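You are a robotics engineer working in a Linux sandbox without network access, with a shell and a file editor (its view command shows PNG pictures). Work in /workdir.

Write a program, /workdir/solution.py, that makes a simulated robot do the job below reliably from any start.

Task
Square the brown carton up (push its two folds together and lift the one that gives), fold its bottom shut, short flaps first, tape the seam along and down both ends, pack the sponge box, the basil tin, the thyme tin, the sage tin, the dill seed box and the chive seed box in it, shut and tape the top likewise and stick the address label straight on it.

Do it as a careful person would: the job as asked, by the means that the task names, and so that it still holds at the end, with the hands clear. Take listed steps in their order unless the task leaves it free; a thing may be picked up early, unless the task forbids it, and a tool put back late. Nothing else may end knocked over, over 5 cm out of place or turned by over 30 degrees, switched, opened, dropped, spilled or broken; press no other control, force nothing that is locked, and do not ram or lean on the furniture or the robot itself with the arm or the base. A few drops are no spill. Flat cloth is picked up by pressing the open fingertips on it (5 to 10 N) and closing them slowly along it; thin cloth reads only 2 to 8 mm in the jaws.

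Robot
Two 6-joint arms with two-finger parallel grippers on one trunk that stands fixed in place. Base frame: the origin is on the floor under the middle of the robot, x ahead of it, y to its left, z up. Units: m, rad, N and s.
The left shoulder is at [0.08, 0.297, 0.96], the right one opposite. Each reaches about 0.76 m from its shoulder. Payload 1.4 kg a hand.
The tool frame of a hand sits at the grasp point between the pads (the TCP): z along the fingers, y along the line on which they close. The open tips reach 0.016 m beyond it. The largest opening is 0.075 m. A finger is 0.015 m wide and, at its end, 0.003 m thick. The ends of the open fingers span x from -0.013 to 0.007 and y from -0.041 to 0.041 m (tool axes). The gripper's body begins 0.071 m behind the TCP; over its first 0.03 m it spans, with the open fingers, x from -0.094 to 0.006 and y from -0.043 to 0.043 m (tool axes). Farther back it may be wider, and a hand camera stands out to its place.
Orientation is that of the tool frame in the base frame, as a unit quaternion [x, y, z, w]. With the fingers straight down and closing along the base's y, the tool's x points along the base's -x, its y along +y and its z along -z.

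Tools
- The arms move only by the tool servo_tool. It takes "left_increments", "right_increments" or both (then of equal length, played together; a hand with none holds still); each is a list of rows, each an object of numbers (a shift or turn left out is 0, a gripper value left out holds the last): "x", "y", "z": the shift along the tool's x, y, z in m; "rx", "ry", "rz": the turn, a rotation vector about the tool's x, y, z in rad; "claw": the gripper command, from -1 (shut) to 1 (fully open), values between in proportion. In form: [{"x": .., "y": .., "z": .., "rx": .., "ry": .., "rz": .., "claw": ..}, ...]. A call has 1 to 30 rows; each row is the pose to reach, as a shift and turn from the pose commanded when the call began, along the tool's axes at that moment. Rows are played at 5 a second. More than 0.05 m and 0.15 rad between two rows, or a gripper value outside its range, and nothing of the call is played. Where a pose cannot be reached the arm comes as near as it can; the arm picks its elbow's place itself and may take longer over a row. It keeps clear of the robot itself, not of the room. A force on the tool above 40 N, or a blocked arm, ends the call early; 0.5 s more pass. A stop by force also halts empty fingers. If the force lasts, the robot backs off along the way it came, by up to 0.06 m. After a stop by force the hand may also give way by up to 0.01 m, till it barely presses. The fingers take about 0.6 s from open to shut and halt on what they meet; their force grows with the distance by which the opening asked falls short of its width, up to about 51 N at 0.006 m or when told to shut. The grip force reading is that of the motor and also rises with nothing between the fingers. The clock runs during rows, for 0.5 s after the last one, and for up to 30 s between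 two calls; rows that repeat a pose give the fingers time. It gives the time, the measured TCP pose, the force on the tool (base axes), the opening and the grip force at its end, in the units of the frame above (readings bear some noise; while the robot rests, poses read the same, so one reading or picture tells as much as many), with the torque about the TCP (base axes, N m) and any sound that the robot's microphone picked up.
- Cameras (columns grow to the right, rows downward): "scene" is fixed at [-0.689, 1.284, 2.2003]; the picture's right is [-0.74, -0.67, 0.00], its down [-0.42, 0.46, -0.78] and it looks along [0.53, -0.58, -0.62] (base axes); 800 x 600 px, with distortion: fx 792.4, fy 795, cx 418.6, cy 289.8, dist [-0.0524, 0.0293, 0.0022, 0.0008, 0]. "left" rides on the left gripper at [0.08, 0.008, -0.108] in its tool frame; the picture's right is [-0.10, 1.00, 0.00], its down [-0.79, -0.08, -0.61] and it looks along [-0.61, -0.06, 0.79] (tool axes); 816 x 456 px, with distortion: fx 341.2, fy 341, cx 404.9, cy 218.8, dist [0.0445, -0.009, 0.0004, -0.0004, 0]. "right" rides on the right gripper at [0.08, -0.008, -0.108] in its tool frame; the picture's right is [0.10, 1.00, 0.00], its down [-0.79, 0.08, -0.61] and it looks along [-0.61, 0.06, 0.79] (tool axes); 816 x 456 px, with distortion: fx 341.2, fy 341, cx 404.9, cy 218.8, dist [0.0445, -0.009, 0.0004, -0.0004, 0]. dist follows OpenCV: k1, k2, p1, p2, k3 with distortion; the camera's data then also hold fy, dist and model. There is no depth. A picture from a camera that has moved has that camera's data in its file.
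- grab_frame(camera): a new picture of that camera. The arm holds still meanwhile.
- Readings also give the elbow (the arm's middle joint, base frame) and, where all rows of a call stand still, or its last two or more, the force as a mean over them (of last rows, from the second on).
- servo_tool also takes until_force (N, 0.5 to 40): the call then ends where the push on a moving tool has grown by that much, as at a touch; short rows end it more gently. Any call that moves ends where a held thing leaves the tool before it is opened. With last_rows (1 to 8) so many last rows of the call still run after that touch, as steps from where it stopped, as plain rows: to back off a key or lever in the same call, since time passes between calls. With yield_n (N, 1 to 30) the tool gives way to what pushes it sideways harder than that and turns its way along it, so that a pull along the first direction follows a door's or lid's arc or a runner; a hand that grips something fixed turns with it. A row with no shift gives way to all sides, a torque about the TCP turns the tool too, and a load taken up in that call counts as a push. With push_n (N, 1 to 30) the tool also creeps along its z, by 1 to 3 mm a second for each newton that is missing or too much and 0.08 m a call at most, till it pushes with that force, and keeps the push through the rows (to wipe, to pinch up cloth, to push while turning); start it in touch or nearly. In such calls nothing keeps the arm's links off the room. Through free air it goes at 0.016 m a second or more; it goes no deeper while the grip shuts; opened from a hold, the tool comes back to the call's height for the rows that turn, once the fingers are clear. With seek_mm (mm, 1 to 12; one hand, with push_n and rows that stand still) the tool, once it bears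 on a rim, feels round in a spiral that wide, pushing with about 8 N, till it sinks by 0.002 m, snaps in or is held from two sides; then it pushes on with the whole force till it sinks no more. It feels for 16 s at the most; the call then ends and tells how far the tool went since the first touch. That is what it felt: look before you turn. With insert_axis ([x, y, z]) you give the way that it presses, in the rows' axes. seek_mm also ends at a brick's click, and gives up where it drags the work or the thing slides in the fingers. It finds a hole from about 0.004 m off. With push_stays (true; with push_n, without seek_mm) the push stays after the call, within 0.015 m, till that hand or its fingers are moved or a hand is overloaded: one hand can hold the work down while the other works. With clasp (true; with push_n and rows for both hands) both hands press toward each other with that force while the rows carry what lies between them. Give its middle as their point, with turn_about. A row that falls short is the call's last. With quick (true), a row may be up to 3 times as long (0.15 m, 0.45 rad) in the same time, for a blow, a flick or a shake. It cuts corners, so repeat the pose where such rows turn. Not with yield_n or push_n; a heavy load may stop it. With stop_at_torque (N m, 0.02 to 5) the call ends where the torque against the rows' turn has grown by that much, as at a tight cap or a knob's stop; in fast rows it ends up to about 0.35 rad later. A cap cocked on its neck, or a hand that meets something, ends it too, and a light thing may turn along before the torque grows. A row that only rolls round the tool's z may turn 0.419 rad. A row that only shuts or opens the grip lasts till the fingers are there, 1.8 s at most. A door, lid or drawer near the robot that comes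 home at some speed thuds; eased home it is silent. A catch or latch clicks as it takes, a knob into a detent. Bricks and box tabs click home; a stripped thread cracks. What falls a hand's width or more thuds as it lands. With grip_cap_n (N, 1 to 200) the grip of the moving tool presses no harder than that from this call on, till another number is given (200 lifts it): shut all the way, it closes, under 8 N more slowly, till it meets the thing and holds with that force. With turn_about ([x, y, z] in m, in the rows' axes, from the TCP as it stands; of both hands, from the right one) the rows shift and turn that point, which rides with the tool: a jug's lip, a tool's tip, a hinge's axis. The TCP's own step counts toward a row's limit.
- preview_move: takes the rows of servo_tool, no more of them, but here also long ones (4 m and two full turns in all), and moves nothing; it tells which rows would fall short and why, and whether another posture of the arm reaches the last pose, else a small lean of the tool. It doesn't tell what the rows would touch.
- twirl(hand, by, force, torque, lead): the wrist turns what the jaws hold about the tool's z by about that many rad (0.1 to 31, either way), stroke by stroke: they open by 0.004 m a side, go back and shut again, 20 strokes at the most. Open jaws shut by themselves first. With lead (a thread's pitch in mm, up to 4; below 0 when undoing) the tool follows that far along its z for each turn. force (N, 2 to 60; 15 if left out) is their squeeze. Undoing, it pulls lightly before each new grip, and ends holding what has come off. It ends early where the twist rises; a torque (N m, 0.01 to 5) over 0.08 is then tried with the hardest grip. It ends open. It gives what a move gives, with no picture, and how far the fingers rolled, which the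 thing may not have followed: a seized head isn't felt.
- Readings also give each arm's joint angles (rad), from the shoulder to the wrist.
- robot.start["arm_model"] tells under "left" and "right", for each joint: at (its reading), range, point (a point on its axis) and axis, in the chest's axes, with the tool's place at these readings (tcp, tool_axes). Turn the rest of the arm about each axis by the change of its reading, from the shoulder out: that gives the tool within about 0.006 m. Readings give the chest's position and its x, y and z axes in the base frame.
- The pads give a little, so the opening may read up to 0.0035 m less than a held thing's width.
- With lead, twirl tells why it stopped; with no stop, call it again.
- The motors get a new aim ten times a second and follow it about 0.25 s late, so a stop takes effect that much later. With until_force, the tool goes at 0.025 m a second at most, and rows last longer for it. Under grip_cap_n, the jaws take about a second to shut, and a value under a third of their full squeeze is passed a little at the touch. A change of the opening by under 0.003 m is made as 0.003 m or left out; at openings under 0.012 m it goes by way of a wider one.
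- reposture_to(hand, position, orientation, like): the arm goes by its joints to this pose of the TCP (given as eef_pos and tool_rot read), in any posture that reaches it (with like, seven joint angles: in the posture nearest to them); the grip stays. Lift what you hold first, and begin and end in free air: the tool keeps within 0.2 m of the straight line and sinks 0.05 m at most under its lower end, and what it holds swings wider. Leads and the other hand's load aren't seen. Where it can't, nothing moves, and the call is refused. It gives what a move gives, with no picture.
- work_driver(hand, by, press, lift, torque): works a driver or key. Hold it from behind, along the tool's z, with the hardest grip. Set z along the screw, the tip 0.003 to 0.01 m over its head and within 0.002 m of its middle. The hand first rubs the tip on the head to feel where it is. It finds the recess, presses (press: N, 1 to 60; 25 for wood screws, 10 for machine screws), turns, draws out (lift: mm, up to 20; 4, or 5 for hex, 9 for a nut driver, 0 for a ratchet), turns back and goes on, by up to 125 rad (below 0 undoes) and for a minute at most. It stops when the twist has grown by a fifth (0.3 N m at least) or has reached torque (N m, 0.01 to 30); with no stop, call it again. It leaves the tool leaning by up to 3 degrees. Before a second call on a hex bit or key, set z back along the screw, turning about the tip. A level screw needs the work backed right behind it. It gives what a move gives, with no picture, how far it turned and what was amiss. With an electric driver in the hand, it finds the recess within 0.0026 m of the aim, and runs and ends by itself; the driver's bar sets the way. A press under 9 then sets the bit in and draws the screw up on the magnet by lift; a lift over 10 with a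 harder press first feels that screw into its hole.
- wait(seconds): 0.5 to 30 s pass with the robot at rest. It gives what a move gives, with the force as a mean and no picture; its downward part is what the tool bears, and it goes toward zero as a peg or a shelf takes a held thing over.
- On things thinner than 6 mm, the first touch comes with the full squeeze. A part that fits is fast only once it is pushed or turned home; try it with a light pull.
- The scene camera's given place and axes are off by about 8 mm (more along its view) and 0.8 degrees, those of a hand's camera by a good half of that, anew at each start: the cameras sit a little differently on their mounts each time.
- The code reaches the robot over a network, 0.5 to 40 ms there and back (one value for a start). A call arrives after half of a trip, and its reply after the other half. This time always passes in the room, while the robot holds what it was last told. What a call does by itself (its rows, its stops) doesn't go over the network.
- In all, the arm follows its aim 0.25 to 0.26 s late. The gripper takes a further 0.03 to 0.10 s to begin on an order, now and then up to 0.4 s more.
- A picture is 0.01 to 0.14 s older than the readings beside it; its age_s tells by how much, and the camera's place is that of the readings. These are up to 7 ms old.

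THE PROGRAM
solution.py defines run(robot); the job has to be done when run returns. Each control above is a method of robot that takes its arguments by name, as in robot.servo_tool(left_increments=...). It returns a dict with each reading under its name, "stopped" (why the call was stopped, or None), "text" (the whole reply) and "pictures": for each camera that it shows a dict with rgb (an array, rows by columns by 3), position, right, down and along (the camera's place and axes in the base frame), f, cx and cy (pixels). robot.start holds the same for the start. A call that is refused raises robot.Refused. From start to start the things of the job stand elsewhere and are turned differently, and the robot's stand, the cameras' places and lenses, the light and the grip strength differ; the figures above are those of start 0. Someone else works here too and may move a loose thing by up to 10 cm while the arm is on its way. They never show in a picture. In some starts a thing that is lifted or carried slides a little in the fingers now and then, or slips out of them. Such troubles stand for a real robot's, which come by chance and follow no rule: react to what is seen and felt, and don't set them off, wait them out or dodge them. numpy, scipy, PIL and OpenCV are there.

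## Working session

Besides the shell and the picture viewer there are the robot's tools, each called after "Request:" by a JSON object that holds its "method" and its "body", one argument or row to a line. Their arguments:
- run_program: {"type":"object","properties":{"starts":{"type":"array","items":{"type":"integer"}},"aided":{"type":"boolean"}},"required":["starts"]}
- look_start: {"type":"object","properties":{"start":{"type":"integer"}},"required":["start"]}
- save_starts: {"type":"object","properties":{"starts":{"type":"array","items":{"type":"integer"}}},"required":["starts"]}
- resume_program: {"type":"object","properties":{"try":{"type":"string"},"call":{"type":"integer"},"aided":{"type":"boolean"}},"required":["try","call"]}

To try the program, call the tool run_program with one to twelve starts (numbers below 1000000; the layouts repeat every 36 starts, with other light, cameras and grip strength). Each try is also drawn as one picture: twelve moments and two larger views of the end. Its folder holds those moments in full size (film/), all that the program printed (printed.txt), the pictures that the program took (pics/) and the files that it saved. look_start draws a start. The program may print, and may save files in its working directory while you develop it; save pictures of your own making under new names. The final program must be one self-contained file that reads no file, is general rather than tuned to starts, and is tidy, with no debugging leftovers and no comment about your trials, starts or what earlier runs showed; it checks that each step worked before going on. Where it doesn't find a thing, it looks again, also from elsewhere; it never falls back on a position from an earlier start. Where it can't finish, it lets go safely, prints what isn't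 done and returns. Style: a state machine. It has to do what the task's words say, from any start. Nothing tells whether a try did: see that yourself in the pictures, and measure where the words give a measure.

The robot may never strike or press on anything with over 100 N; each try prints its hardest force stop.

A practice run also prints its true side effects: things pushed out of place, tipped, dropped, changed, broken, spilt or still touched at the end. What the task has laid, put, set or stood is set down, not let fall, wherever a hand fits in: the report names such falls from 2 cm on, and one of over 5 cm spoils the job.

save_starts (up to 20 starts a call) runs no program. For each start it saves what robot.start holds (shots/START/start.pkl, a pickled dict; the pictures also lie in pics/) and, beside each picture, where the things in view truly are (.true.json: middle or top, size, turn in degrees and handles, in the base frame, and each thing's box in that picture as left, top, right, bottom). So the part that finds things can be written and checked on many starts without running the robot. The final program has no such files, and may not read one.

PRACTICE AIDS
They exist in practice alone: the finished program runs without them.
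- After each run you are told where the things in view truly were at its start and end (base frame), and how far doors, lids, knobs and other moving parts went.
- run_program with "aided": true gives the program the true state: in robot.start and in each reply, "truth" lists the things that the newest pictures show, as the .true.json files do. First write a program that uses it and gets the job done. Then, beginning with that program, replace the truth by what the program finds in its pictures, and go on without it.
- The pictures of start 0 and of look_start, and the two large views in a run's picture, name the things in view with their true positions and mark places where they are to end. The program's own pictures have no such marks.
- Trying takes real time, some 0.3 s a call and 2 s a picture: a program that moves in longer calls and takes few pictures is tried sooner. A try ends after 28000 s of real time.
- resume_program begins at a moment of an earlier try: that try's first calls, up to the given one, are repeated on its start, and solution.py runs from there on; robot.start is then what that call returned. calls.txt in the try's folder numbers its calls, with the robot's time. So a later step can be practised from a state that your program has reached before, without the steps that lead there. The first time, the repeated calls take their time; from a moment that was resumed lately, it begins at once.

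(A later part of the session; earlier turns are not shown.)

```bash
cd /workdir && cat src/a_geometry.py src/b_arms.py
```

```text
"""Square up a carton, tape its bottom, pack it, tape its top and label it."""
import itertools
import re
from dataclasses import dataclass, field

import cv2
import numpy as np
from scipy.linalg import block_diag
from scipy.optimize import least_squares
from scipy.spatial.distance import cdist
from scipy.spatial.transform import Rotation

# ------------------------------------------------------------------ geometry

rad, deg, norm = np.radians, np.degrees, np.linalg.norm
X, Y, Z = np.eye(3)


def vec(*values):
    return np.array(values, float)


def unit(v):
    return np.asarray(v, float) / norm(v)


def wrap(angle, period=2 * np.pi):
    return (angle + period / 2) % period - period / 2


def rot(v):
    return Rotation.from_rotvec(v).as_matrix()


def rotvec(R):
    return Rotation.from_matrix(R).as_rotvec()


def Rx(a):
    c, s = np.cos(a), np.sin(a)
    return np.array([[1.0, 0, 0], [0, c, -s], [0, s, c]])


def Ry(a):
    c, s = np.cos(a), np.sin(a)
    return np.array([[c, 0, s], [0, 1.0, 0], [-s, 0, c]])


def Rz(a):
    c, s = np.cos(a), np.sin(a)
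    return np.array([[c, -s, 0], [s, c, 0], [0, 0, 1.0]])


def axes(z, x):
    """The orientation with this z axis whose x axis is nearest to x."""
    z = unit(z)
    x = unit(np.asarray(x, float) - z * np.dot(z, x))
    return np.column_stack([x, np.cross(z, x), z])


def pose(p=(0, 0, 0), R=np.eye(3)):
    T = np.eye(4)
    T[:3, :3], T[:3, 3] = R, p
    return T


def nudge(x):
    """The pose given by a shift and a rotation vector."""
    return pose(x[:3], rot(x[3:6]))


def inv(T):
    return pose(-T[:3, :3].T @ T[:3, 3], T[:3, :3].T)


def apply(T, points):
    return np.asarray(points, float) @ T[:3, :3].T + T[:3, 3]


def shifted(T, d):
    return pose(T[:3, 3] + d, T[:3, :3])


def raised(T, height):
    return shifted(T, Z * height)


def yaw_of(T):
    return np.arctan2(T[1, 0], T[0, 0])


def apart(A, B):
    """Distance and angle between two poses."""
    cosine = (np.trace(A[:3, :3].T @ B[:3, :3]) - 1) / 2
    return norm(A[:3, 3] - B[:3, 3]), np.arccos(np.clip(cosine, -1, 1))


def blend(A, B, t):
    turn = rotvec(A[:3, :3].T @ B[:3, :3])
    return pose(A[:3, 3] + (B[:3, 3] - A[:3, 3]) * t, A[:3, :3] @ rot(turn * t))


def grid(*ranges):
    return np.array(list(itertools.product(*ranges)), float)


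def balls(points, radius=0.0):
    """Spheres as rows of x, y, z, radius."""
    points = np.atleast_2d(points)
    return np.c_[points, np.full(len(points), radius)]


def carried(T, spheres):
    return np.c_[apply(T, spheres[:, :3]), spheres[:, 3]]


def box_distance(points, T, half):
    """Signed distance of points from the box with pose T."""
    d = np.abs((points - T[:3, 3]) @ T[:3, :3]) - half
    return norm(np.maximum(d, 0), axis=1) + np.minimum(d.max(1), 0)


# ------------------------------------------------------------------ the arms

LEFT, RIGHT = HANDS = ('left', 'right')
SIDE = {LEFT: 1.0, RIGHT: -1.0}
OTHER = {LEFT: RIGHT, RIGHT: LEFT}
DOWN = np.diag([-1.0, 1.0, -1.0])
LIMITS = np.array([[-2.58, 3.02], [-1.536, 2.06], [0.035, 3.054], [-1.536, 1.536], [0.035, 3.107], [-2.06, 2.06]])
UPPER_ARM, FOREARM, WRIST_LINK = 0.264, vec(-0.06, 0, 0.245), 0.074
WRIST_TO_TCP = vec(0.044, 0, 0.1663)
FINGERTIP = vec(0, 0, 0.016)
JAW = 0.075
STIFFNESS = vec(350, 350, 300, 11, 10.5, 11)
LEVERS = vec(0.45, 0.45, 0.35, 0.25, 0.2, 0.15)


def shoulder(hand):
    return vec(0.06, 0.3 * SIDE[hand], 0.96)


def chain(hand, q):
    """The joints' places, the wrist link's orientation and the tool pose."""
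    mirror = -SIDE[hand]
    A = Rz(mirror * q[0])
    top = shoulder(hand) + 0.02 * A[:, 0]
    elbow = top + A @ Ry(q[1])[:, 2] * UPPER_ARM
    knuckle = elbow + A @ Ry(q[1] + q[2]) @ FOREARM
    link = A @ Ry(q[1] + q[2] + q[3])
    wrist = knuckle + link[:, 2] * WRIST_LINK
    R = link @ Rx(mirror * (q[4] - np.pi / 2)) @ Rz(mirror * q[5])
    return (top, elbow, knuckle, wrist), link, pose(wrist + R @ WRIST_TO_TCP, R)


def forward(hand, q):
    return chain(hand, q)[2]


def inverse(hand, T):
    """Joint angles for a tool pose, and how far they keep from their limits."""
    mirror, R = -SIDE[hand], T[:3, :3]
    wrist = T[:3, 3] - R @ WRIST_TO_TCP - shoulder(hand)
    azimuth = np.arctan2(wrist[1], wrist[0])
    M = Rz(-azimuth) @ R
    pitch = wrap(np.arctan2(M[0, 2], M[2, 2]) - 2.1) + 2.1
    out = np.hypot(*wrist[:2]) - 0.02 - WRIST_LINK * np.sin(pitch)
    up = wrist[2] - WRIST_LINK * np.cos(pitch)
    a, b, d = UPPER_ARM, norm(FOREARM), np.hypot(out, up)
    bend = np.arccos(np.clip((d * d - a * a - b * b) / (2 * a * b), -1, 1))
    lift = np.arctan2(out, up) - np.arctan2(b * np.sin(bend), a + b * np.cos(bend))
    elbow = bend + np.arctan2(-FOREARM[0], FOREARM[2])
    swing = np.arcsin(np.clip(-M[1, 2], -1, 1))
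    q = vec(mirror * azimuth, lift, elbow, pitch - lift - elbow, mirror * swing + np.pi / 2,
            mirror * np.arctan2(M[1, 0], M[1, 1]))
    return q, min((q - LIMITS[:, 0]).min(), (LIMITS[:, 1] - q).min(), (a + b - 0.002 - d) * 10)


def joint_axes(hand, q):
    (top, elbow, knuckle, wrist), link, T = chain(hand, q)
    mirror, across = -SIDE[hand], link[:, 1]
    origins = np.array([shoulder(hand), top, elbow, knuckle, wrist, wrist])
    return origins, np.array([mirror * Z, across, across, across, mirror * link[:, 0], mirror * T[:3, 2]]), T


def torques(hand, q, point, force):
    origins, directions, _ = joint_axes(hand, q)
    return np.cross(directions, point - origins) @ force


def droop(hand, q):
    """What the arm's own weight bends each joint beyond its reading."""
    origins, directions, T = joint_axes(hand, q)
    centres = np.r_[(origins[1:4] + origins[2:5]) / 2, [origins[4], origins[4] + T[:3, :3] @ vec(0.005, 0, 0.07)]]
    weights = 9.81 * vec(1.4, 1.0, 0.45, 0.4, 0.75) * (np.arange(1, 6) >= np.arange(6)[:, None])
    moments = weights @ centres - weights.sum(1)[:, None] * origins
    torque = (np.cross(Z, moments) * directions).sum(1)
    return rad(vec(0, 0.03, 0.03, 0.3, 0.3, 0) * torque + vec(0, 0.05, 0.1, 0.15, 0.15, 0.15) * np.tanh(torque / 0.05))


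def pressing(hand, T, force, point=FINGERTIP):
    """The pose to command so that the soft arm stands at T while a point of the tool exerts a force."""
    q = inverse(hand, T)[0]
    bent = q + torques(hand, q, apply(T, point), np.asarray(force, float)) / STIFFNESS
    return forward(hand, bent) @ inv(forward(hand, q)) @ T


def reachable(hand, T):
    """T itself, or the pose nearest to it that the arm can take."""
    q, margin = inverse(hand, T)
    if margin > 0.008:
        return T

    def miss(q):
        P = forward(hand, q)
        return np.r_[P[:3, 3] - T[:3, 3], 0.015 * rotvec(P[:3, :3] @ T[:3, :3].T)]

    low, high = LIMITS[:, 0] + 0.008, LIMITS[:, 1] - 0.008
    low[2] = 0.45
    return forward(hand, least_squares(miss, np.clip(q, low + 1e-4, high - 1e-4), bounds=(low, high), max_nfev=25).x)


def hand_shape(width):
    steps = np.linspace(0, 1, 7)[:, None]
    edges = [vec(x0, side * (width / 2 + y0), 0.016) * (1 - steps) + vec(x1, side * (width / 2 + y1), -0.056) * steps
             for side in (-1, 1) for x0, x1 in ((0.007, 0.007), (-0.004, -0.045), (-0.014, -0.096))
             for y0, y1 in ((0, 0), (0.003, 0.028))]
    slide = 0.045 + 0.28 * width
    plate = grid(np.linspace(-0.094, 0.006, 5), np.linspace(-slide, slide, 5), (-0.06, -0.086))
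    return np.r_[balls(np.concatenate(edges)), balls(plate),
                 balls(grid([-0.044], [0], (-0.11, -0.14, -0.17)), 0.032),
                 balls(grid((0, 0.025, 0.05), [0], [-0.123]), 0.012), balls(vec(0.088, 0, -0.12), 0.028)]


def arm_shape(hand, q):
    """Spheres around the links, without the hand."""
    (top, elbow, knuckle, wrist), link, T = chain(hand, q)
    steps = np.linspace(0, 1, 7)[:, None]
    return T, np.r_[balls(top + (elbow - top) * steps[2:], 0.05), balls(elbow + (knuckle - elbow) * steps[1:], 0.045),
                    balls(wrist - link[:, 0] * vec(0, 0.04, 0.07)[:, None], 0.036),
                    balls((knuckle + wrist) / 2 - link[:, 0] * 0.06, 0.036)]


def camera_mount(hand):
    side = SIDE[hand]
    return pose((0.08, 0.008 * side, -0.1077), axes((-0.609, -0.059 * side, 0.791), (-0.097 * side, 0.9953, 0)))
```

```bash
cd /workdir && cat src/c_rig.py dev/cached.py dev/dev.py
```

```text
# ------------------------------------------------------------------ moving

TABLE = 0.74
ROW_TIME = 0.2


class Trouble(Exception):
    """A step did not work."""


class Rig:
    """Both arms, in calibrated poses, and what they must keep clear of."""

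    def __init__(self, robot):
        self.robot = robot
        self.reply = robot.start
        self.offsets = {hand: np.zeros(12) for hand in HANDS}
        self.origin = np.zeros(3)
        self.aim = {hand: self.at(hand) for hand in HANDS}
        self.loads = {hand: np.zeros((0, 4)) for hand in HANDS}
        self.obstacles = {'table': (pose((0.7, 0, TABLE - 0.3)), vec(0.5, 1.2, 0.3)),
                          'stand': (pose((0, 0, 0.868)), vec(0.14, 0.48, 0.028)),
                          'column': (pose((0, 0, 0.5)), vec(0.1, 0.1, 0.35)),
                          'mast': (pose((-0.04, 0, 1.3)), vec(0.03, 0.03, 0.4))}
        self.random = np.random.default_rng(0)

    def calibrate(self, offsets, origin):
        told = {hand: self.told(hand, self.aim[hand]) for hand in HANDS}
        self.offsets, self.origin = dict(zip(HANDS, offsets)), origin
        self.aim = {hand: self.true(hand, told[hand]) for hand in HANDS}

    def true(self, hand, T):
        """Where the tool is when the motors read T."""
        q = inverse(hand, T)[0]
        bent = q + self.offsets[hand][:6] + droop(hand, q)
        return shifted(forward(hand, bent) @ inv(forward(hand, q)) @ T, self.origin)

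    def told(self, hand, T):
        """What the motors read when the tool is at T."""
        guess = T
        for _ in range(3):
            guess = guess @ inv(self.true(hand, guess)) @ T
        return guess

    def reading(self, hand):
        return pose(self.reply[hand + '_eef_pos'], Rotation.from_quat(self.reply[hand + '_tool_rot']).as_matrix())

    def at(self, hand):
        return self.true(hand, self.reading(hand))

    def width(self, hand):
        return self.reply[hand + '_gripper_width']

    def force(self, hand):
        return np.array(self.reply[hand + '_contact_force'])

    def margin(self, hand, T):
        """How far the joints keep from their limits with the tool at T."""
        return inverse(hand, self.told(hand, T))[1]

    def play(self, rows, claw=None, **options):
        """Play rows of {hand: pose}; false if the robot stopped early."""
        for first in range(0, len(rows), 30):
            part = rows[first:first + 30]
            sent = {hand: [reachable(hand, self.told(hand, row[hand])) for row in part] for hand in part[0]}
            increments = {}
            for hand, poses in sent.items():
                back = inv(self.told(hand, self.aim[hand]))
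                steps = [np.r_[D[:3, 3], rotvec(D[:3, :3])].tolist() for D in (back @ T for T in poses)]
                grip = {'claw': float(claw[hand])} if claw and hand in claw else {}
                increments[hand + '_increments'] = [dict(zip(('x', 'y', 'z', 'rx', 'ry', 'rz'), s), **grip) for s in steps]
            self.reply = self.robot.servo_tool(**increments, **options)
            short = re.search(r'out of reach.*?row (\d+)', self.reply['text'])
            for hand, poses in sent.items():
                last = poses[int(short.group(1)) - 1 if short else -1]
                self.aim[hand] = self.at(hand) if self.reply['stopped'] else self.true(hand, last)
            if self.reply['stopped'] or short:
                return False
        return True

    def move(self, goals, speed=0.1, turn=0.5, dwell=0, **options):
        """Move the hands together in straight lines through {hand: pose or poses}."""
        goals = {hand: goal if isinstance(goal, list) else [goal] for hand, goal in goals.items()}
        rows, last = [], {hand: self.aim[hand] for hand in goals}
        for index in range(max(map(len, goals.values()))):
            goal = {hand: poses[min(index, len(poses) - 1)] for hand, poses in goals.items()}
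            seconds = max(max(vec(*apart(last[hand], goal[hand])) / (speed, turn)) for hand in goals)
            count = max(1, int(np.ceil(seconds / ROW_TIME - 0.01)))
            rows += [{hand: blend(last[hand], goal[hand], k / count) for hand in goals} for k in range(1, count + 1)]
            last = goal
        return self.play(rows + [last] * dwell, **options)

    def grip(self, hand, opening, **options):
        """Set the jaws to an opening in metres; 0 shuts them."""
        return self.play([{hand: self.aim[hand]}] * 4, claw={hand: claw_for(opening)}, **options)

    def shape(self, hand, q, width=None):
        T, links = arm_shape(hand, q)
        tool = np.r_[hand_shape(self.width(hand) if width is None else width), self.loads[hand]]
        return np.r_[links, carried(T, tool)]

    def clearance(self, hand, q, width=None, ignore=(), other=None):
        """The least distance of an arm from the obstacles and from the other arm's spheres."""
        spheres = self.shape(hand, q, width)
        gaps = [(box_distance(spheres[:, :3], *box) - spheres[:, 3]).min()
                for name, box in self.obstacles.items() if name not in ignore]
        if other is not None:
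            gaps.append((cdist(spheres[:, :3], other[:, :3]) - spheres[:, 3:] - other[:, 3]).min() - 0.01)
        return min(gaps)

    def standing(self, hand):
        return self.shape(hand, inverse(hand, self.at(hand))[0])

    def plan(self, hand, start, goal, width):
        """Joint waypoints from start to goal that keep clear of everything, or None."""
        other = self.standing(OTHER[hand])
        ends = [(q, self.clearance(hand, q, width, other=other)) for q in (start, goal)]

        def length(a, b):
            return norm((a - b) * LEVERS, axis=-1)

        def free(a, b):
            for q in np.linspace(a, b, int(length(a, b) / 0.015) + 2)[1:]:
                need = min(0.035, *(gap + 0.15 * length(q, end) for end, gap in ends)) - 0.004
                if self.clearance(hand, q, width, other=other) < need:
                    return False
            return True

        if free(start, goal):
            return [start, goal]
        trees = [[start]], [[goal]]
        low = np.maximum(np.minimum(start, goal) - 0.9, LIMITS[:, 0] + 0.09)
        high = np.minimum(np.maximum(start, goal) + 0.9, LIMITS[:, 1] - 0.09)
        for attempt in range(1500):
            grown, far = trees[attempt % 2], trees[1 - attempt % 2]
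            sample = self.random.uniform(low, high)
            branch = min(grown, key=lambda path: length(path[-1], sample))
            q = branch[-1] + (sample - branch[-1]) * min(1, 0.12 / length(branch[-1], sample))
            if not free(branch[-1], q):
                continue
            grown.append(branch + [q])
            near = min(far, key=lambda path: length(path[-1], q))
            if free(q, near[-1]):
                path = (grown[-1] + near[::-1])[::-1 if attempt % 2 else 1]
                short = [start]
                while len(path) > 1:
                    skip = next(k for k in range(len(path) - 1, 0, -1) if k == 1 or free(path[0], path[k]))
                    path = path[skip:]
                    short.append(path[0])
                return short
        return None

    def travel(self, hand, T, opening=None, speed=0.22):
        """Take a hand through free air to T, setting its jaws on the way."""
        T = self.true(hand, reachable(hand, self.told(hand, T)))
        width = max(self.width(hand), opening or 0)
        path = self.plan(hand, inverse(hand, self.aim[hand])[0], inverse(hand, T)[0], width)
        if path is None:
            raise Trouble(f'no free way for the {hand} hand')
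        rows = []
        for a, b in zip(path, path[1:]):
            fine = [forward(hand, q) for q in np.linspace(a, b, 21)]
            seconds = 20 * max(max(vec(*apart(A, B)) / (speed, 3 * speed)) for A, B in zip(fine, fine[1:]))
            pace = np.ones(int(seconds / ROW_TIME) + 3)
            pace[[1, -2]], pace[[0, -1]] = 0.7, 0.35
            rows += [{hand: forward(hand, a + (b - a) * t)} for t in np.cumsum(pace) / pace.sum()]
        if not self.play(rows, claw=None if opening is None else {hand: claw_for(opening)}):
            raise Trouble(f'the {hand} hand was stopped on its way')


def claw_for(opening):
    return float(np.clip(2 * opening / JAW - 1, -1, 1))


CAL={
13:([[0.03358, -0.00099, -0.00651, -0.00427, 0.00973, -0.05676, -0.0037, -0.00029, 0.00636, -0.00335, -0.0116, 0.0096], [-0.02505, 0.00456, -0.00723, 0.06889, -0.00892, -0.00881, 0.0029, 0.00342, 0.00554, 0.00747, 0.00491, -0.00377]],(-0.001, 0.009, 0.0015)),
12:([[-0.00391, 0.00301, -0.00547, 0.02929, -0.0117, -0.0195, 0.00347, -0.00114, -0.00691, 0.00464, 0.00848, 0.00356], [-0.00255, -0.00042, 0.00076, 0.01929, -0.01985, -0.03841, 0.00081, -0.00161, -0.00262, -0.00658, 0.00511, -0.00524]],(0.007, 0.001, 0.002)),
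}
# ---- development overlay
import pickle,glob,time
np.set_printoptions(precision=4, suppress=True, linewidth=200)
V=vec
def small(x): return nudge(x)
class DevRig(Rig):
    def __init__(s,robot):
        s.truth={}; s.n=0; s.mem={}; s.marks=[]; Rig.__init__(s,robot); s.note(robot.start)
    def note(s,r):
        for t in r.get('truth') or []: s.truth[t['name']]=t
    def play(s,rows,**k):
        for h in rows[0]:
            m=min(s.margin(h,r[h]) for r in rows[::3]+rows[-1:])
            if m<-0.02: print('  limit',h,round(m,2))
        ok=Rig.play(s,rows,**k); s.note(s.reply)
        if not ok: print('  STOP',s.reply['clock'],s.reply['stopped'],[f'{x}: {s.reply[x]}' for x in s.reply if 'reach' in x])
        if s.reply.get('sound'): print('  sound',s.reply['clock'],s.reply['sound'])
        return ok
    def pic(s,c,tag=''):
        r=s.robot.grab_frame(camera=c); s.note(r); p=r['pictures'][c]
        if c in HANDS:
            C=s.at(c)@camera_mount(c)@nudge(s.offsets[c][6:]); p=dict(p,position=C[:3,3],right=C[:3,0],down=C[:3,1],along=C[:3,2])
        p['hands']={h:(s.at(h),s.width(h)) for h in HANDS}; p['truth']=r.get('truth'); p['cam']=c; p['tag']=str(tag); s.n+=1; s.fresh=r.get('truth')
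        pickle.dump(p,open('shot%02d.pkl'%s.n,'wb')); return p
    def show(s,tag='',hands=HANDS):
        for h in hands:
            T=s.at(h); C=s.aim[h]
            print(f"{tag} {h} p={T[:3,3].round(3)} err={np.round((T[:3,3]-C[:3,3])*1e3)} rot={np.round(deg(rotvec(T[:3,:3]@C[:3,:3].T)))} F={s.force(h)} w={s.width(h)}")
    def gap(s,h,T,width=0.0,ignore=('carton',)):
        sp=s.shape(h,inverse(h,T)[0],width); d={n:(box_distance(sp[:,:3],*b)-sp[:,3]).min() for n,b in s.obstacles.items() if n not in ignore}
        n=min(d,key=d.get); return n,round(d[n]*1e3)
def state(g,tag=''):
    t=g.reply.get('truth') or []; d={x['name']:x for x in t}
    o=' '.join(n.replace('brown carton ','').replace(' flap','').replace(' bottom','B').replace(' top','T').replace(' wall','W')+'=%.0f'%x['now'] for n,x in sorted(d.items()) if 'now' in x)
    c=d.get('brown carton'); print(tag,o,(c['centre'],c['yaw'],c['tilt']) if c else '')
def carton_frame(g):
    t=g.truth['brown carton']; return pose([*t['centre'][:2],TABLE],Rz(rad(t['yaw']+90)))
def tip(C,p,R,off=FINGERTIP): return C@pose(p,R)@pose(-V(*off))
def world13(g):
    o=g.obstacles
    for n,t in g.truth.items():
        if n.endswith((' tin',' box','board')): o[n]=(pose(t['centre'],Rz(rad(t['yaw']))),V(*t['size'])/2)
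    o['gun']=(pose((0.465,-0.31,0.778)),V(0.095,0.063,0.029)); o['handle']=(pose((0.32,-0.33,0.778)),V(0.065,0.013,0.018))
    o['feeder']=(pose((0.42,-0.449,0.787)),V(0.08,0.06,0.038))
    o['poster']=(pose((0.59,0.095,0.74),Rz(rad(16))@Ry(0.33))@pose((0.1,0,0.15)),V(0.1,0.22,0.16)); o['wall']=(pose((0.5,-0.8,1.2)),V(1,0.18,1))
def begin(robot,start=13):
    g=DevRig(robot); g.calibrate(np.array(CAL[start][0]),V(*CAL[start][1]))
    if robot.start['clock']>0:
        for f in sorted(glob.glob(f'/workdir/runs/*_start{start}/marks.pkl'),reverse=True):
            m=[x for x in pickle.load(open(f,'rb')) if abs(x['clock']-robot.start['clock'])<0.45 and np.allclose(x['pos'],robot.start['right_eef_pos'],atol=2e-3)]
            if m:
                m=m[-1]; g.aim=m['cmd']; g.mem=m['mem']; g.truth={**m['truth'],**g.truth}; print(' resumed',f[14:17],m['tag']); world13(g)
                g.obstacles={**m.get('obstacles',{}),**{k:g.obstacles[k] for k in ('stand','column','mast','poster')}} if 'obstacles' in m else g.obstacles; g.loads=m.get('loads',g.loads); break
        else: raise SystemExit('no mark')
    else: world13(g)
    return g
def mark(g,tag):
    g.marks.append(pickle.loads(pickle.dumps(dict(tag=tag,clock=g.reply['clock'],pos=g.reply['right_eef_pos'],cmd=g.aim,mem=g.mem,truth=g.truth,obstacles=g.obstacles,loads=g.loads)))); pickle.dump(g.marks,open('marks.pkl','wb')); print('MARK',tag,g.reply['clock'])
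def lookat(h,eye,target,roll):
    f=unit(V(*target)-V(*eye)); return pose(eye,axes(f,np.cross(Z+1e-3*X,f))@Rz(roll))@inv(camera_mount(h))
def peek(g,h,eye,target,tag=''):
    """camera at eye with the target in the free part of the picture"""
    other=g.standing(OTHER[h]); best=[]
    for a in np.arange(0,6.28,0.2):
        T=lookat(h,eye,target,a)@camera_mount(h)@pose(R=Rx(-0.3))@inv(camera_mount(h)); q,m=inverse(h,T)
        best.append((min(m-0.08,0)*3+min(g.clearance(h,q,other=other),0.04)*10-0.02*norm(q-inverse(h,g.aim[h])[0]),a,T))
    sc,a,T=max(best,key=lambda x:x[0]); g.travel(h,T); return g.pic(h,tag)
```

```bash
cd /workdir && for f in cal.py e15.py gun2.py e14.py fold.py e12.py e13.py; do echo "#### $f"; cat dev/$f; done
```

```text
#### cal.py
# ---------------------------------------------------------------- calibration
def gravity_torques(h,q):
    (sh,el,fa,w),B,T=chain(h,q); s=SIDE[h]
    across=B[:,1]; palm=w+T[:3,:3]@V(0.005,0,0.07)
    loads=[((sh+el)/2,1.4,1),((el+fa)/2,1.0,2),((fa+w)/2,0.45,3),(w,0.4,4),(palm,0.75,5)]
    axes=[(sh,V(0,0,0)),(sh,across),(el,across),(fa,across),(w,s*B[:,0]),(w,s*T[:3,2])]
    return np.array([sum(np.cross(c-o,V(0,0,-9.81*m))@a for c,m,k in loads if k>=j) for j,(o,a) in enumerate(axes)])
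GIVE=rad(V(0,0.03,0.03,0.3,0.3,0)); PLAY=rad(V(0,0.05,0.1,0.15,0.15,0.15))
def droop(h,q):
    t=gravity_torques(h,q); return GIVE*t+PLAY*np.tanh(t/0.05)
def normalised(pic,uv):
    K=np.array([[pic['f'],0,pic['cx']],[0,pic['fy'],pic['cy']],[0,0,1]])
    return cv2.undistortPoints(np.array(uv,float).reshape(-1,1,2),K,np.array(pic['dist'])).reshape(-1,2)
def find_tracks(shots):
    sift=cv2.SIFT_create(nfeatures=2500,contrastThreshold=0.012)
    grey=[cv2.cvtColor(s['pic']['rgb'],cv2.COLOR_RGB2GRAY) for s in shots]
    free={}
    for h in HANDS:
        a=np.array([g for g,s in zip(grey,shots) if s['hand']==h])
        m=(np.percentile(a,80,axis=0)<0.55*np.median(a)+15).astype('uint8'); m[420:]=1
        free[h]=cv2.resize(1-cv2.dilate(m,np.ones((11,11))),None,fx=2,fy=2,interpolation=cv2.INTER_NEAREST)
    spots,marks=[],[]
    for g,s in zip(grey,shots):
        g=cv2.resize(np.clip(g*(120/np.median(g)),0,255).astype('uint8'),None,fx=2,fy=2,interpolation=cv2.INTER_CUBIC)
        k,d=sift.detectAndCompute(g,free[s['hand']])
        spots.append(normalised(s['pic'],np.array([x.pt for x in k])/2-0.375)); marks.append(np.sqrt(d/d.sum(1,keepdims=True)))
    root={}
    def find(a):
        while root.setdefault(a,a)!=a: a=root[a]
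        return a
    for i in range(len(shots)):
        for j in range(i):
            S=marks[i]@marks[j].T; best=S.argmax(1); rows=np.arange(len(S)); top=S[rows,best]
            mutual=S.argmax(0)[best]==rows; S[rows,best]=0
            good=np.flatnonzero(mutual&(1-top<0.6*(1-S.max(1))))
            if len(good)<15: continue
            _,ok=cv2.findEssentialMat(spots[i][good],spots[j][best[good]],np.eye(3),cv2.RANSAC,0.999,0.8/341)
            if ok is None or ok.sum()<12: continue
            for a in good[ok.ravel()>0]: root[find((i,a))]=find((j,best[a]))
    groups={}
    for a in list(root): groups.setdefault(find(a),[]).append(a)
    return [[(i,*spots[i][k]) for i,k in g] for g in groups.values() if len({i for i,_ in g})==len(g)>=3]
PRIOR=np.r_[rad([1.2,0.4,0.5,2.5,1.5,1.5]),[0.003,0.003,0.004],rad([0.6,0.6,0.6])]
JITTER=np.r_[[0.0005]*3,rad([0.08]*3)]
def small(x): return pose(x[:3],rv(x[3:]))
def camera_pose(h,q,x): return fk(h,q+x[:6]+droop(h,q))@mount(h)@small(x[6:])
def adjust(shots,tracks,verbose=False):
    n=len(shots); arm=[HANDS.index(s['hand']) for s in shots]
    x=np.zeros((2,12)); jit=np.zeros((n,6))
    def cameras(): return np.array([camera_pose(s['hand'],s['q'],x[a])@small(j) for s,a,j in zip(shots,arm,jit)])
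    C=cameras(); X=[]; obs=[]
    for t in tracks:
        t=np.array(t); i=t[:,0].astype(int)
        d=np.einsum('nij,nj->ni',C[i,:3,:3],np.c_[t[:,1:],np.ones(len(t))]); d/=np.linalg.norm(d,axis=1)[:,None]
        Q=np.eye(3)-d[:,:,None]*d[:,None,:]
        if np.linalg.eigvalsh(Q.sum(0))[0]<0.02: continue
        p=np.linalg.solve(Q.sum(0),np.einsum('nij,nj->i',Q,C[i,:3,3]))
        if 0.2<p[0]<1.2 and 0.6<p[2]<1.3 and (((p-C[i,:3,3])*d).sum(1)>0.1).all():
            obs+=[(k,len(X),u,v) for k,u,v in t]; X.append(p)
    obs=np.array(obs); X=np.array(X); I,J,U=obs[:,0].astype(int),obs[:,1].astype(int),obs[:,2:]
    sigma=np.r_[PRIOR,PRIOR,np.tile(JITTER,n)]; px=0.5/341
    for it in range(25):
        C=cameras(); c=np.einsum('nji,nj->ni',C[I,:3,:3],X[J]-C[I,:3,3]); c[:,2]=np.maximum(c[:,2],0.05)
        r=(c[:,:2]/c[:,2:]-U)/px; size=np.linalg.norm(r,axis=1); w=1/(1+(size/max(1.2,60*0.7**it))**2)
        D=np.zeros((len(c),2,3)); D[:,0,0]=D[:,1,1]=1/c[:,2]; D[:,:,2]=-c[:,:2]/c[:,2:]**2; D/=px
        Jc=np.concatenate([-D,np.cross(D,c[:,None,:])],axis=2); Jp=D@C[I,:3,:3].transpose(0,2,1)
        Hp=np.zeros((len(X),3,3))+np.eye(3)*10; gp=np.zeros((len(X),3)); Hc=np.zeros((n,6,6)); gc=np.zeros((n,6)); E=np.zeros((len(X),n,6,3))
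        Wc=(Jc*w[:,None,None]).transpose(0,2,1); Wp=(Jp*w[:,None,None]).transpose(0,2,1)
        np.add.at(Hp,J,Wp@Jp); np.add.at(gp,J,(Wp@r[:,:,None])[...,0]); np.add.at(Hc,I,Wc@Jc); np.add.at(gc,I,(Wc@r[:,:,None])[...,0]); E[J,I]=Wc@Jp
        E=E.reshape(len(X),n*6,3); Hi=np.linalg.inv(Hp); EH=E@Hi
        H=block_diag(*Hc)-np.tensordot(EH,E,([0,2],[0,2])); g=gc.ravel()-np.einsum('pij,pj->i',EH,gp)
        M=np.c_[np.zeros((n*6,24)),np.eye(n*6)]
        for k,(s,a) in enumerate(zip(shots,arm)):
            back=inv(camera_pose(s['hand'],s['q'],x[a]))
            for m in range(12):
                d=back@camera_pose(s['hand'],s['q'],x[a]+np.eye(12)[m]*1e-5); M[k*6:k*6+6,a*12+m]=np.r_[d[:3,3],logr(d[:3,:3])]/1e-5
        A=M.T@H@M+np.diag(sigma**-2.); step=-np.linalg.solve(A,M.T@g+np.r_[x.ravel(),jit.ravel()]/sigma**2)
        x+=step[:24].reshape(2,12); jit+=step[24:].reshape(n,6)
        X-=np.einsum('pij,pj->pi',Hi,gp+np.einsum('pji,j->pi',E,M@step))
    return x,dict(X=X,C=cameras(),jit=jit,cov=np.linalg.inv(A)[:24,:24],px=np.median(size)*0.5,count=np.bincount(I,w>0.5,n))
#### e15.py
def run(robot):
    g=begin(robot); rng=np.random.default_rng(1); out=[]
    g.travel(LEFT,pose((0.25,0.45,0.98),DOWN)); g.pic('scene'); other=g.standing(LEFT)
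    qs=[]
    while len(qs)<45:
        q=rng.uniform(LIMITS[:,0]+0.15,LIMITS[:,1]-0.15); T=forward(RIGHT,q); p=T[:3,3]
        if 0.25<p[0]<0.62 and -0.5<p[1]<0.2 and 0.8<p[2]<1.2 and q[2]>0.6 and T[2,2]<0.2 and g.clearance(RIGHT,q,other=other)>0.05: qs.append(q)
    cur=inverse(RIGHT,g.aim[RIGHT])[0]
    while qs:
        cur=qs.pop(int(np.argmin([norm(q-cur) for q in qs])))
        try: g.travel(RIGHT,forward(RIGHT,cur),speed=0.2)
        except Trouble as e: print(e); continue
        g.play([{RIGHT:g.aim[RIGHT]}]*3); t=gun_truth(g)
        if t: out.append(({k:v for k,v in g.reply.items() if k.startswith('right')},t,g.told(RIGHT,g.aim[RIGHT])))
    pickle.dump(out,open('probe.pkl','wb')); print(len(out))
#### gun2.py
ROLLER=V(0.141,-0.050,0); GUN_MASS_AT=V(0.035,0,-0.005); GUN_WEIGHT=V(0,0,2.9)
def gun_grasp(gx,beta,rev):
    """tool in the gun's frame; beta>0: tool points toward the nose"""
    return pose((gx,-0.017,0.0),Ry(-beta)@DOWN@Rz(np.pi*rev))
def gun_at(S,u,z,lean):
    """S: seam frame (X travel, Z up, origin on the top's middle); roller centre at (u,0,z)"""
    return S@pose((u,0,z),Ry(lean)@np.column_stack([-Z,-X,Y]))@pose(-ROLLER)
GUN_SHAPE=np.r_[balls(grid(np.linspace(-0.137,-0.02,6),[-0.017],[0]),0.017),
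                balls([(0.04+0.03*np.cos(a),0.012+0.03*np.sin(a),0) for a in np.arange(0,6.2,0.785)],0.027),
                balls(grid((0.10,0.125),[-0.04],[0]),0.027)]
NAT=gun_grasp(-0.068,0.55,0); REV=gun_grasp(-0.045,0,1)
def carry(G,H,F=0*Z): 
    T=G@H; return pressing(RIGHT,T,GUN_WEIGHT,apply(inv(H),GUN_MASS_AT))@inv(T)@pressing(RIGHT,T,F,apply(inv(H),ROLLER))
def parking(g,home,front=0.23):
    best=[]; boxes=[b for n,b in g.obstacles.items() if n not in ('table','gun','handle','tape board')]
    for x,y,yaw in grid(np.arange(0.26,0.6,0.02),np.arange(-0.5,-0.1,0.02),rad(np.arange(-120,121,10))):
        G=pose((x,y,home[2,3]),Rz(yaw))
        if apply(G,(0.04,0.012,0))[0]<front+0.05 or min(inverse(RIGHT,G@H)[1] for H in (REV,NAT))<0.15: continue
        s=carried(G,GUN_SHAPE); best.append((min((box_distance(s[:,:3],*b)-s[:,3]).min() for b in boxes),x,y,yaw,G))
    best.sort(key=lambda b:-b[0]); out=[]
    for c,x,y,yaw,G in best[:60]:
        hc=min(g.clearance(RIGHT,inverse(RIGHT,G@H)[0],0.045,ignore=('table','gun','handle','tape board')) for H in (REV,NAT))
        out.append((min(c,hc,0.03)-0.02*norm(G[:3,3]-home[:3,3]),c,hc,x,y,deg(yaw),G))
    out.sort(key=lambda b:-b[0]); print([np.round(o[:6],3) for o in out[:3]]); return out[0][-1]
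def gun_truth(g):
    t=[x for x in g.reply.get('truth') or [] if x['name']=='green tape gun']
    if not t: g.pic('scene'); t=[x for x in g.fresh if x['name']=='green tape gun']
    return t[0] if t else None
def inhand(g,H,tag):
    t=gun_truth(g)
    if not t: print(tag,'not seen'); return
    G=g.at(RIGHT)@inv(H); print(tag,'centre',(apply(inv(G),t['centre'])*1e3).round(1),'handle',(apply(inv(G),t['handles'][0])*1e3).round(1),'tilt',t['tilt'],round(deg(np.arccos(G[2,2])),1),g.width(RIGHT))
def gun_obstacles(g,G):
    g.obstacles['gun']=(G@pose((0.065,0,0)),V(0.09,0.063,0.029)); g.obstacles['handle']=(G@pose((-0.087,-0.017,0)),V(0.065,0.013,0.018))
def take(g,G,H):
    T=G@H; g.travel(RIGHT,raised(T,0.07),0.05); g.move({RIGHT:T},speed=0.05,dwell=1); g.grip(RIGHT,0); inhand(g,H,'grip')
    g.obstacles.pop('gun',None); g.obstacles.pop('handle',None); g.loads[RIGHT]=carried(inv(H),GUN_SHAPE)
def put(g,G,H):
    g.move({RIGHT:carry(raised(G,0.002),H)},speed=0.05); g.move({RIGHT:G@H},speed=0.03,dwell=1); g.grip(RIGHT,0.05); g.move({RIGHT:raised(G@H,0.07)}); g.loads[RIGHT]=np.zeros((0,4)); gun_obstacles(g,G)
#### e14.py
def run(robot):
    g=begin(robot); B=box_frame(g); home=pose((0.407,-0.313,0.778)); g.obstacles['carton']=(raised(B,-0.01),V(0.08,0.115,0.116))
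    P=parking(g,home)
    take(g,home,NAT); g.move({RIGHT:carry(raised(home,0.09),NAT)},speed=0.08); inhand(g,NAT,'up')
    g.travel(RIGHT,carry(raised(P,0.06),NAT)); inhand(g,NAT,'over'); put(g,P,NAT); t=gun_truth(g); print(P[:3,3],deg(yaw_of(P)),t)
    g.pic('scene'); mark(g,'parked')
    take(g,P,REV); g.move({RIGHT:carry(raised(P,0.06),REV)},speed=0.08); inhand(g,REV,'up')
    S=pose((*B[:2,3],0.923),Rz(yaw_of(B)+np.pi/2))
    g.travel(RIGHT,carry(gun_at(S,-0.16,-0.02,0),REV),speed=0.15); inhand(g,REV,'ready'); g.show('',[RIGHT]); g.pic('scene'); g.pic(RIGHT); g.pic(LEFT); mark(g,'ready')
#### fold.py
def box_frame(g):
    l,r,c=(g.truth['brown carton'+n] for n in (' left wall',' right wall',''))
    return pose((V(*l['centre'])+r['centre'])/2,Rz(rad(c['yaw']+90)))
def short_tip(h,B,a,r=0.052,x=-0.032,lean=rad(25),pitch=rad(0),gap=0.0):
    s=SIDE[h]; n=V(0,s*np.cos(a),np.sin(a)); d=V(0,-s*np.sin(a),np.cos(a))
    p=V(x,s*0.1118,0.05)+d*r+n*(0.005+gap)
    return tip(B,p,Ry(pitch)@Rx(-s*lean)@DOWN)
def lean_for(a): return rad(np.interp(deg(a),[0,90,140,160],[30,15,0,-4]))
def long_tip(h,B,a,e,r=0.05,y=0.0,side=rad(35),gap=0.0):
    """e=+1 far flap, -1 near flap"""
    s=SIDE[h]; n=V(e*np.cos(a),0,np.sin(a)); d=V(-e*np.sin(a),0,np.cos(a))
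    p=V(e*0.0768,y,0.05)+d*r+n*(0.002+gap)
    if e>0: return tip(B,p,Ry(-rad(np.interp(deg(a),[0,90],[0,10])))@Rx(-s*side)@DOWN,(0.007,-s*0.003,0.016))
    return tip(B,p,Ry(-rad(np.interp(deg(a),[0,90],[25,15])))@Rx(-s*side)@DOWN@Rz(s*np.pi/2),(0.007,-s*0.003,0.016))
def straddle(h,B,y,z=0.0,side=rad(30),F=0.0):
    s=SIDE[h]; T=tip(B,(0,y,0.057+z),Rx(-s*side)@DOWN@Rz(s*np.pi/2),(0.007,0,0.016))
    return pressing(h,T,-Z*F)
def fold_long(g,B,M=0.27,r=0.061):
    R=B[:3,:3]; side=rad(45); E={LEFT:1,RIGHT:-1}
    def at(h,a,rr,F=0*X,gap=0): return pressing(h,long_tip(h,B,rad(a),E[h],r=rr,side=side,gap=gap),R@(F*(-E[h],1,1)))
    def push(a): return M/r*min(1,a/12)*V(np.cos(rad(a)),0,-np.sin(rad(a))-0.3)
    radius=lambda a:r-0.01*a/90
    for h in (RIGHT,LEFT):
        o=OTHER[h]; stop=0.035 if h==RIGHT else -0.015
        if h==RIGHT: g.travel(o,at(o,0,stop,gap=0.02),0); g.travel(h,at(h,0,r,gap=0.02),0)
        else: g.move({o:[at(o,0,0.03,gap=0.02),at(o,0,stop,gap=0.02)],h:[at(h,0,r,gap=0.015)]})
        for A in ((0,6,12,20),(30,45),(60,75,90)):
            g.move({h:[at(h,a,radius(a),push(a)) for a in A],o:[at(o,1.6*push(a)[0]*(stop>0),stop,push(a)*(1,0,0)) for a in A]},speed=0.04,dwell=1); state(g,A[-1]); g.show()
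        g.move({h:at(h,90,radius(90),-8*Z),o:at(o,0,stop,gap=0.003)},speed=0.04,dwell=1); g.robot.wait(seconds=7); state(g,'held')
        g.move({h:[at(h,a,radius(a)) for a in (80,65,50,35,20)]},speed=0.06,dwell=1); state(g,'free')
#### e12.py
def run(robot):
    g=begin(robot); B=box_frame(g); print(B[:3,3],deg(yaw_of(B))); g.obstacles.pop('carton',None); g.obstacles.update(panels(B))
    def both(a,F=0,**k):
        return {h:pressing(h,short_tip(h,B,rad(a),lean=lean_for(rad(a)),r=np.interp(a,[90,170],[0.052,0.044]),**k),B[:3,:3]@V(0,-SIDE[h]*np.cos(rad(a)),-np.sin(rad(a)))*F) for h in HANDS}
    def arc(a0,a1,F=0,**k): 
        P=[both(a,F,**k) for a in np.linspace(a0,a1,int(abs(a1-a0)/10)+2)]; g.move({h:[p[h] for p in P] for h in HANDS},speed=0.06,dwell=2); state(g,a1)
    for h,T in both(0,gap=0.025).items(): g.travel(h,T,0)
    arc(0,150,4); robot.wait(seconds=8)
    arc(150,60); mark(g,'short')
    B=box_frame(g); g.obstacles.update(panels(B,(0,0,1.2,1.2)))
    def both(a,F=0,**k): return {h:pressing(h,long_tip(h,B,rad(a),SIDE[h],side=rad(45),**k),B[:3,:3]@V(-SIDE[h]*np.cos(rad(a)),0,-np.sin(rad(a)))*F) for h in HANDS}
    g.move({h:raised(g.aim[h],0.03) for h in HANDS})
    for h,T in both(0,gap=0.02).items(): g.travel(h,T,0)
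    arc(0,25,3); g.show(); arc(25,50,3); g.show()
    if g.truth['brown carton front bottom flap']['now']<20: return
    arc(50,92,4); g.show(); arc(92,25); arc(25,92,4); robot.wait(seconds=8); arc(92,25); g.pic('scene'); mark(g,'long')
    B=box_frame(g); g.obstacles.update(panels(B,(0.9,0.9,1.5,1.5)))
    g.move({h:raised(g.aim[h],0.02) for h in HANDS})
    g.travel(RIGHT,pose((0.33,-0.25,0.98),DOWN)); 
    g.travel(LEFT,straddle(LEFT,B,0.02,0.06),0.075); g.move({LEFT:straddle(LEFT,B,0.02,0.01)},speed=0.05); state(g); g.show('',[LEFT])
    g.move({LEFT:straddle(LEFT,B,0.02,0,F=8)},speed=0.05,dwell=2); state(g); g.show('',[LEFT]); g.pic('scene'); g.pic(LEFT); mark(g,'held')
#### e13.py
def run(robot):
    g=begin(robot); B=box_frame(g); g.obstacles.update(panels(B,(0,0,1.5,1.5))); g.move({h:raised(g.aim[h],0.03) for h in HANDS})
    fold_long(g,B); B=box_frame(g); g.obstacles.update(panels(B,(0.9,0.9,1.5,1.5)))
    g.move({RIGHT:shifted(g.aim[RIGHT],V(-0.02,-0.02,0.02)),LEFT:raised(g.aim[LEFT],0.02)})
    g.travel(RIGHT,pose((0.33,-0.25,0.98),DOWN)); g.travel(LEFT,straddle(LEFT,B,0.02,0.07),0.075); g.pic('scene'); mark(g,'long')
    g.move({LEFT:straddle(LEFT,B,0.02,0.01)},speed=0.05); state(g); g.show('',[LEFT])
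    g.move({LEFT:straddle(LEFT,B,0.02,0,F=10)},speed=0.05,dwell=2); state(g); g.show('',[LEFT]); g.pic('scene'); g.pic(LEFT); mark(g,'held')
    T=g.aim[LEFT]
    for d in (0.01,0.02,0.03,0.045,0.06,0): g.move({LEFT:shifted(T,-B[:3,1]*d)},speed=0.03,dwell=3); state(g,d); g.show('',[LEFT])
```

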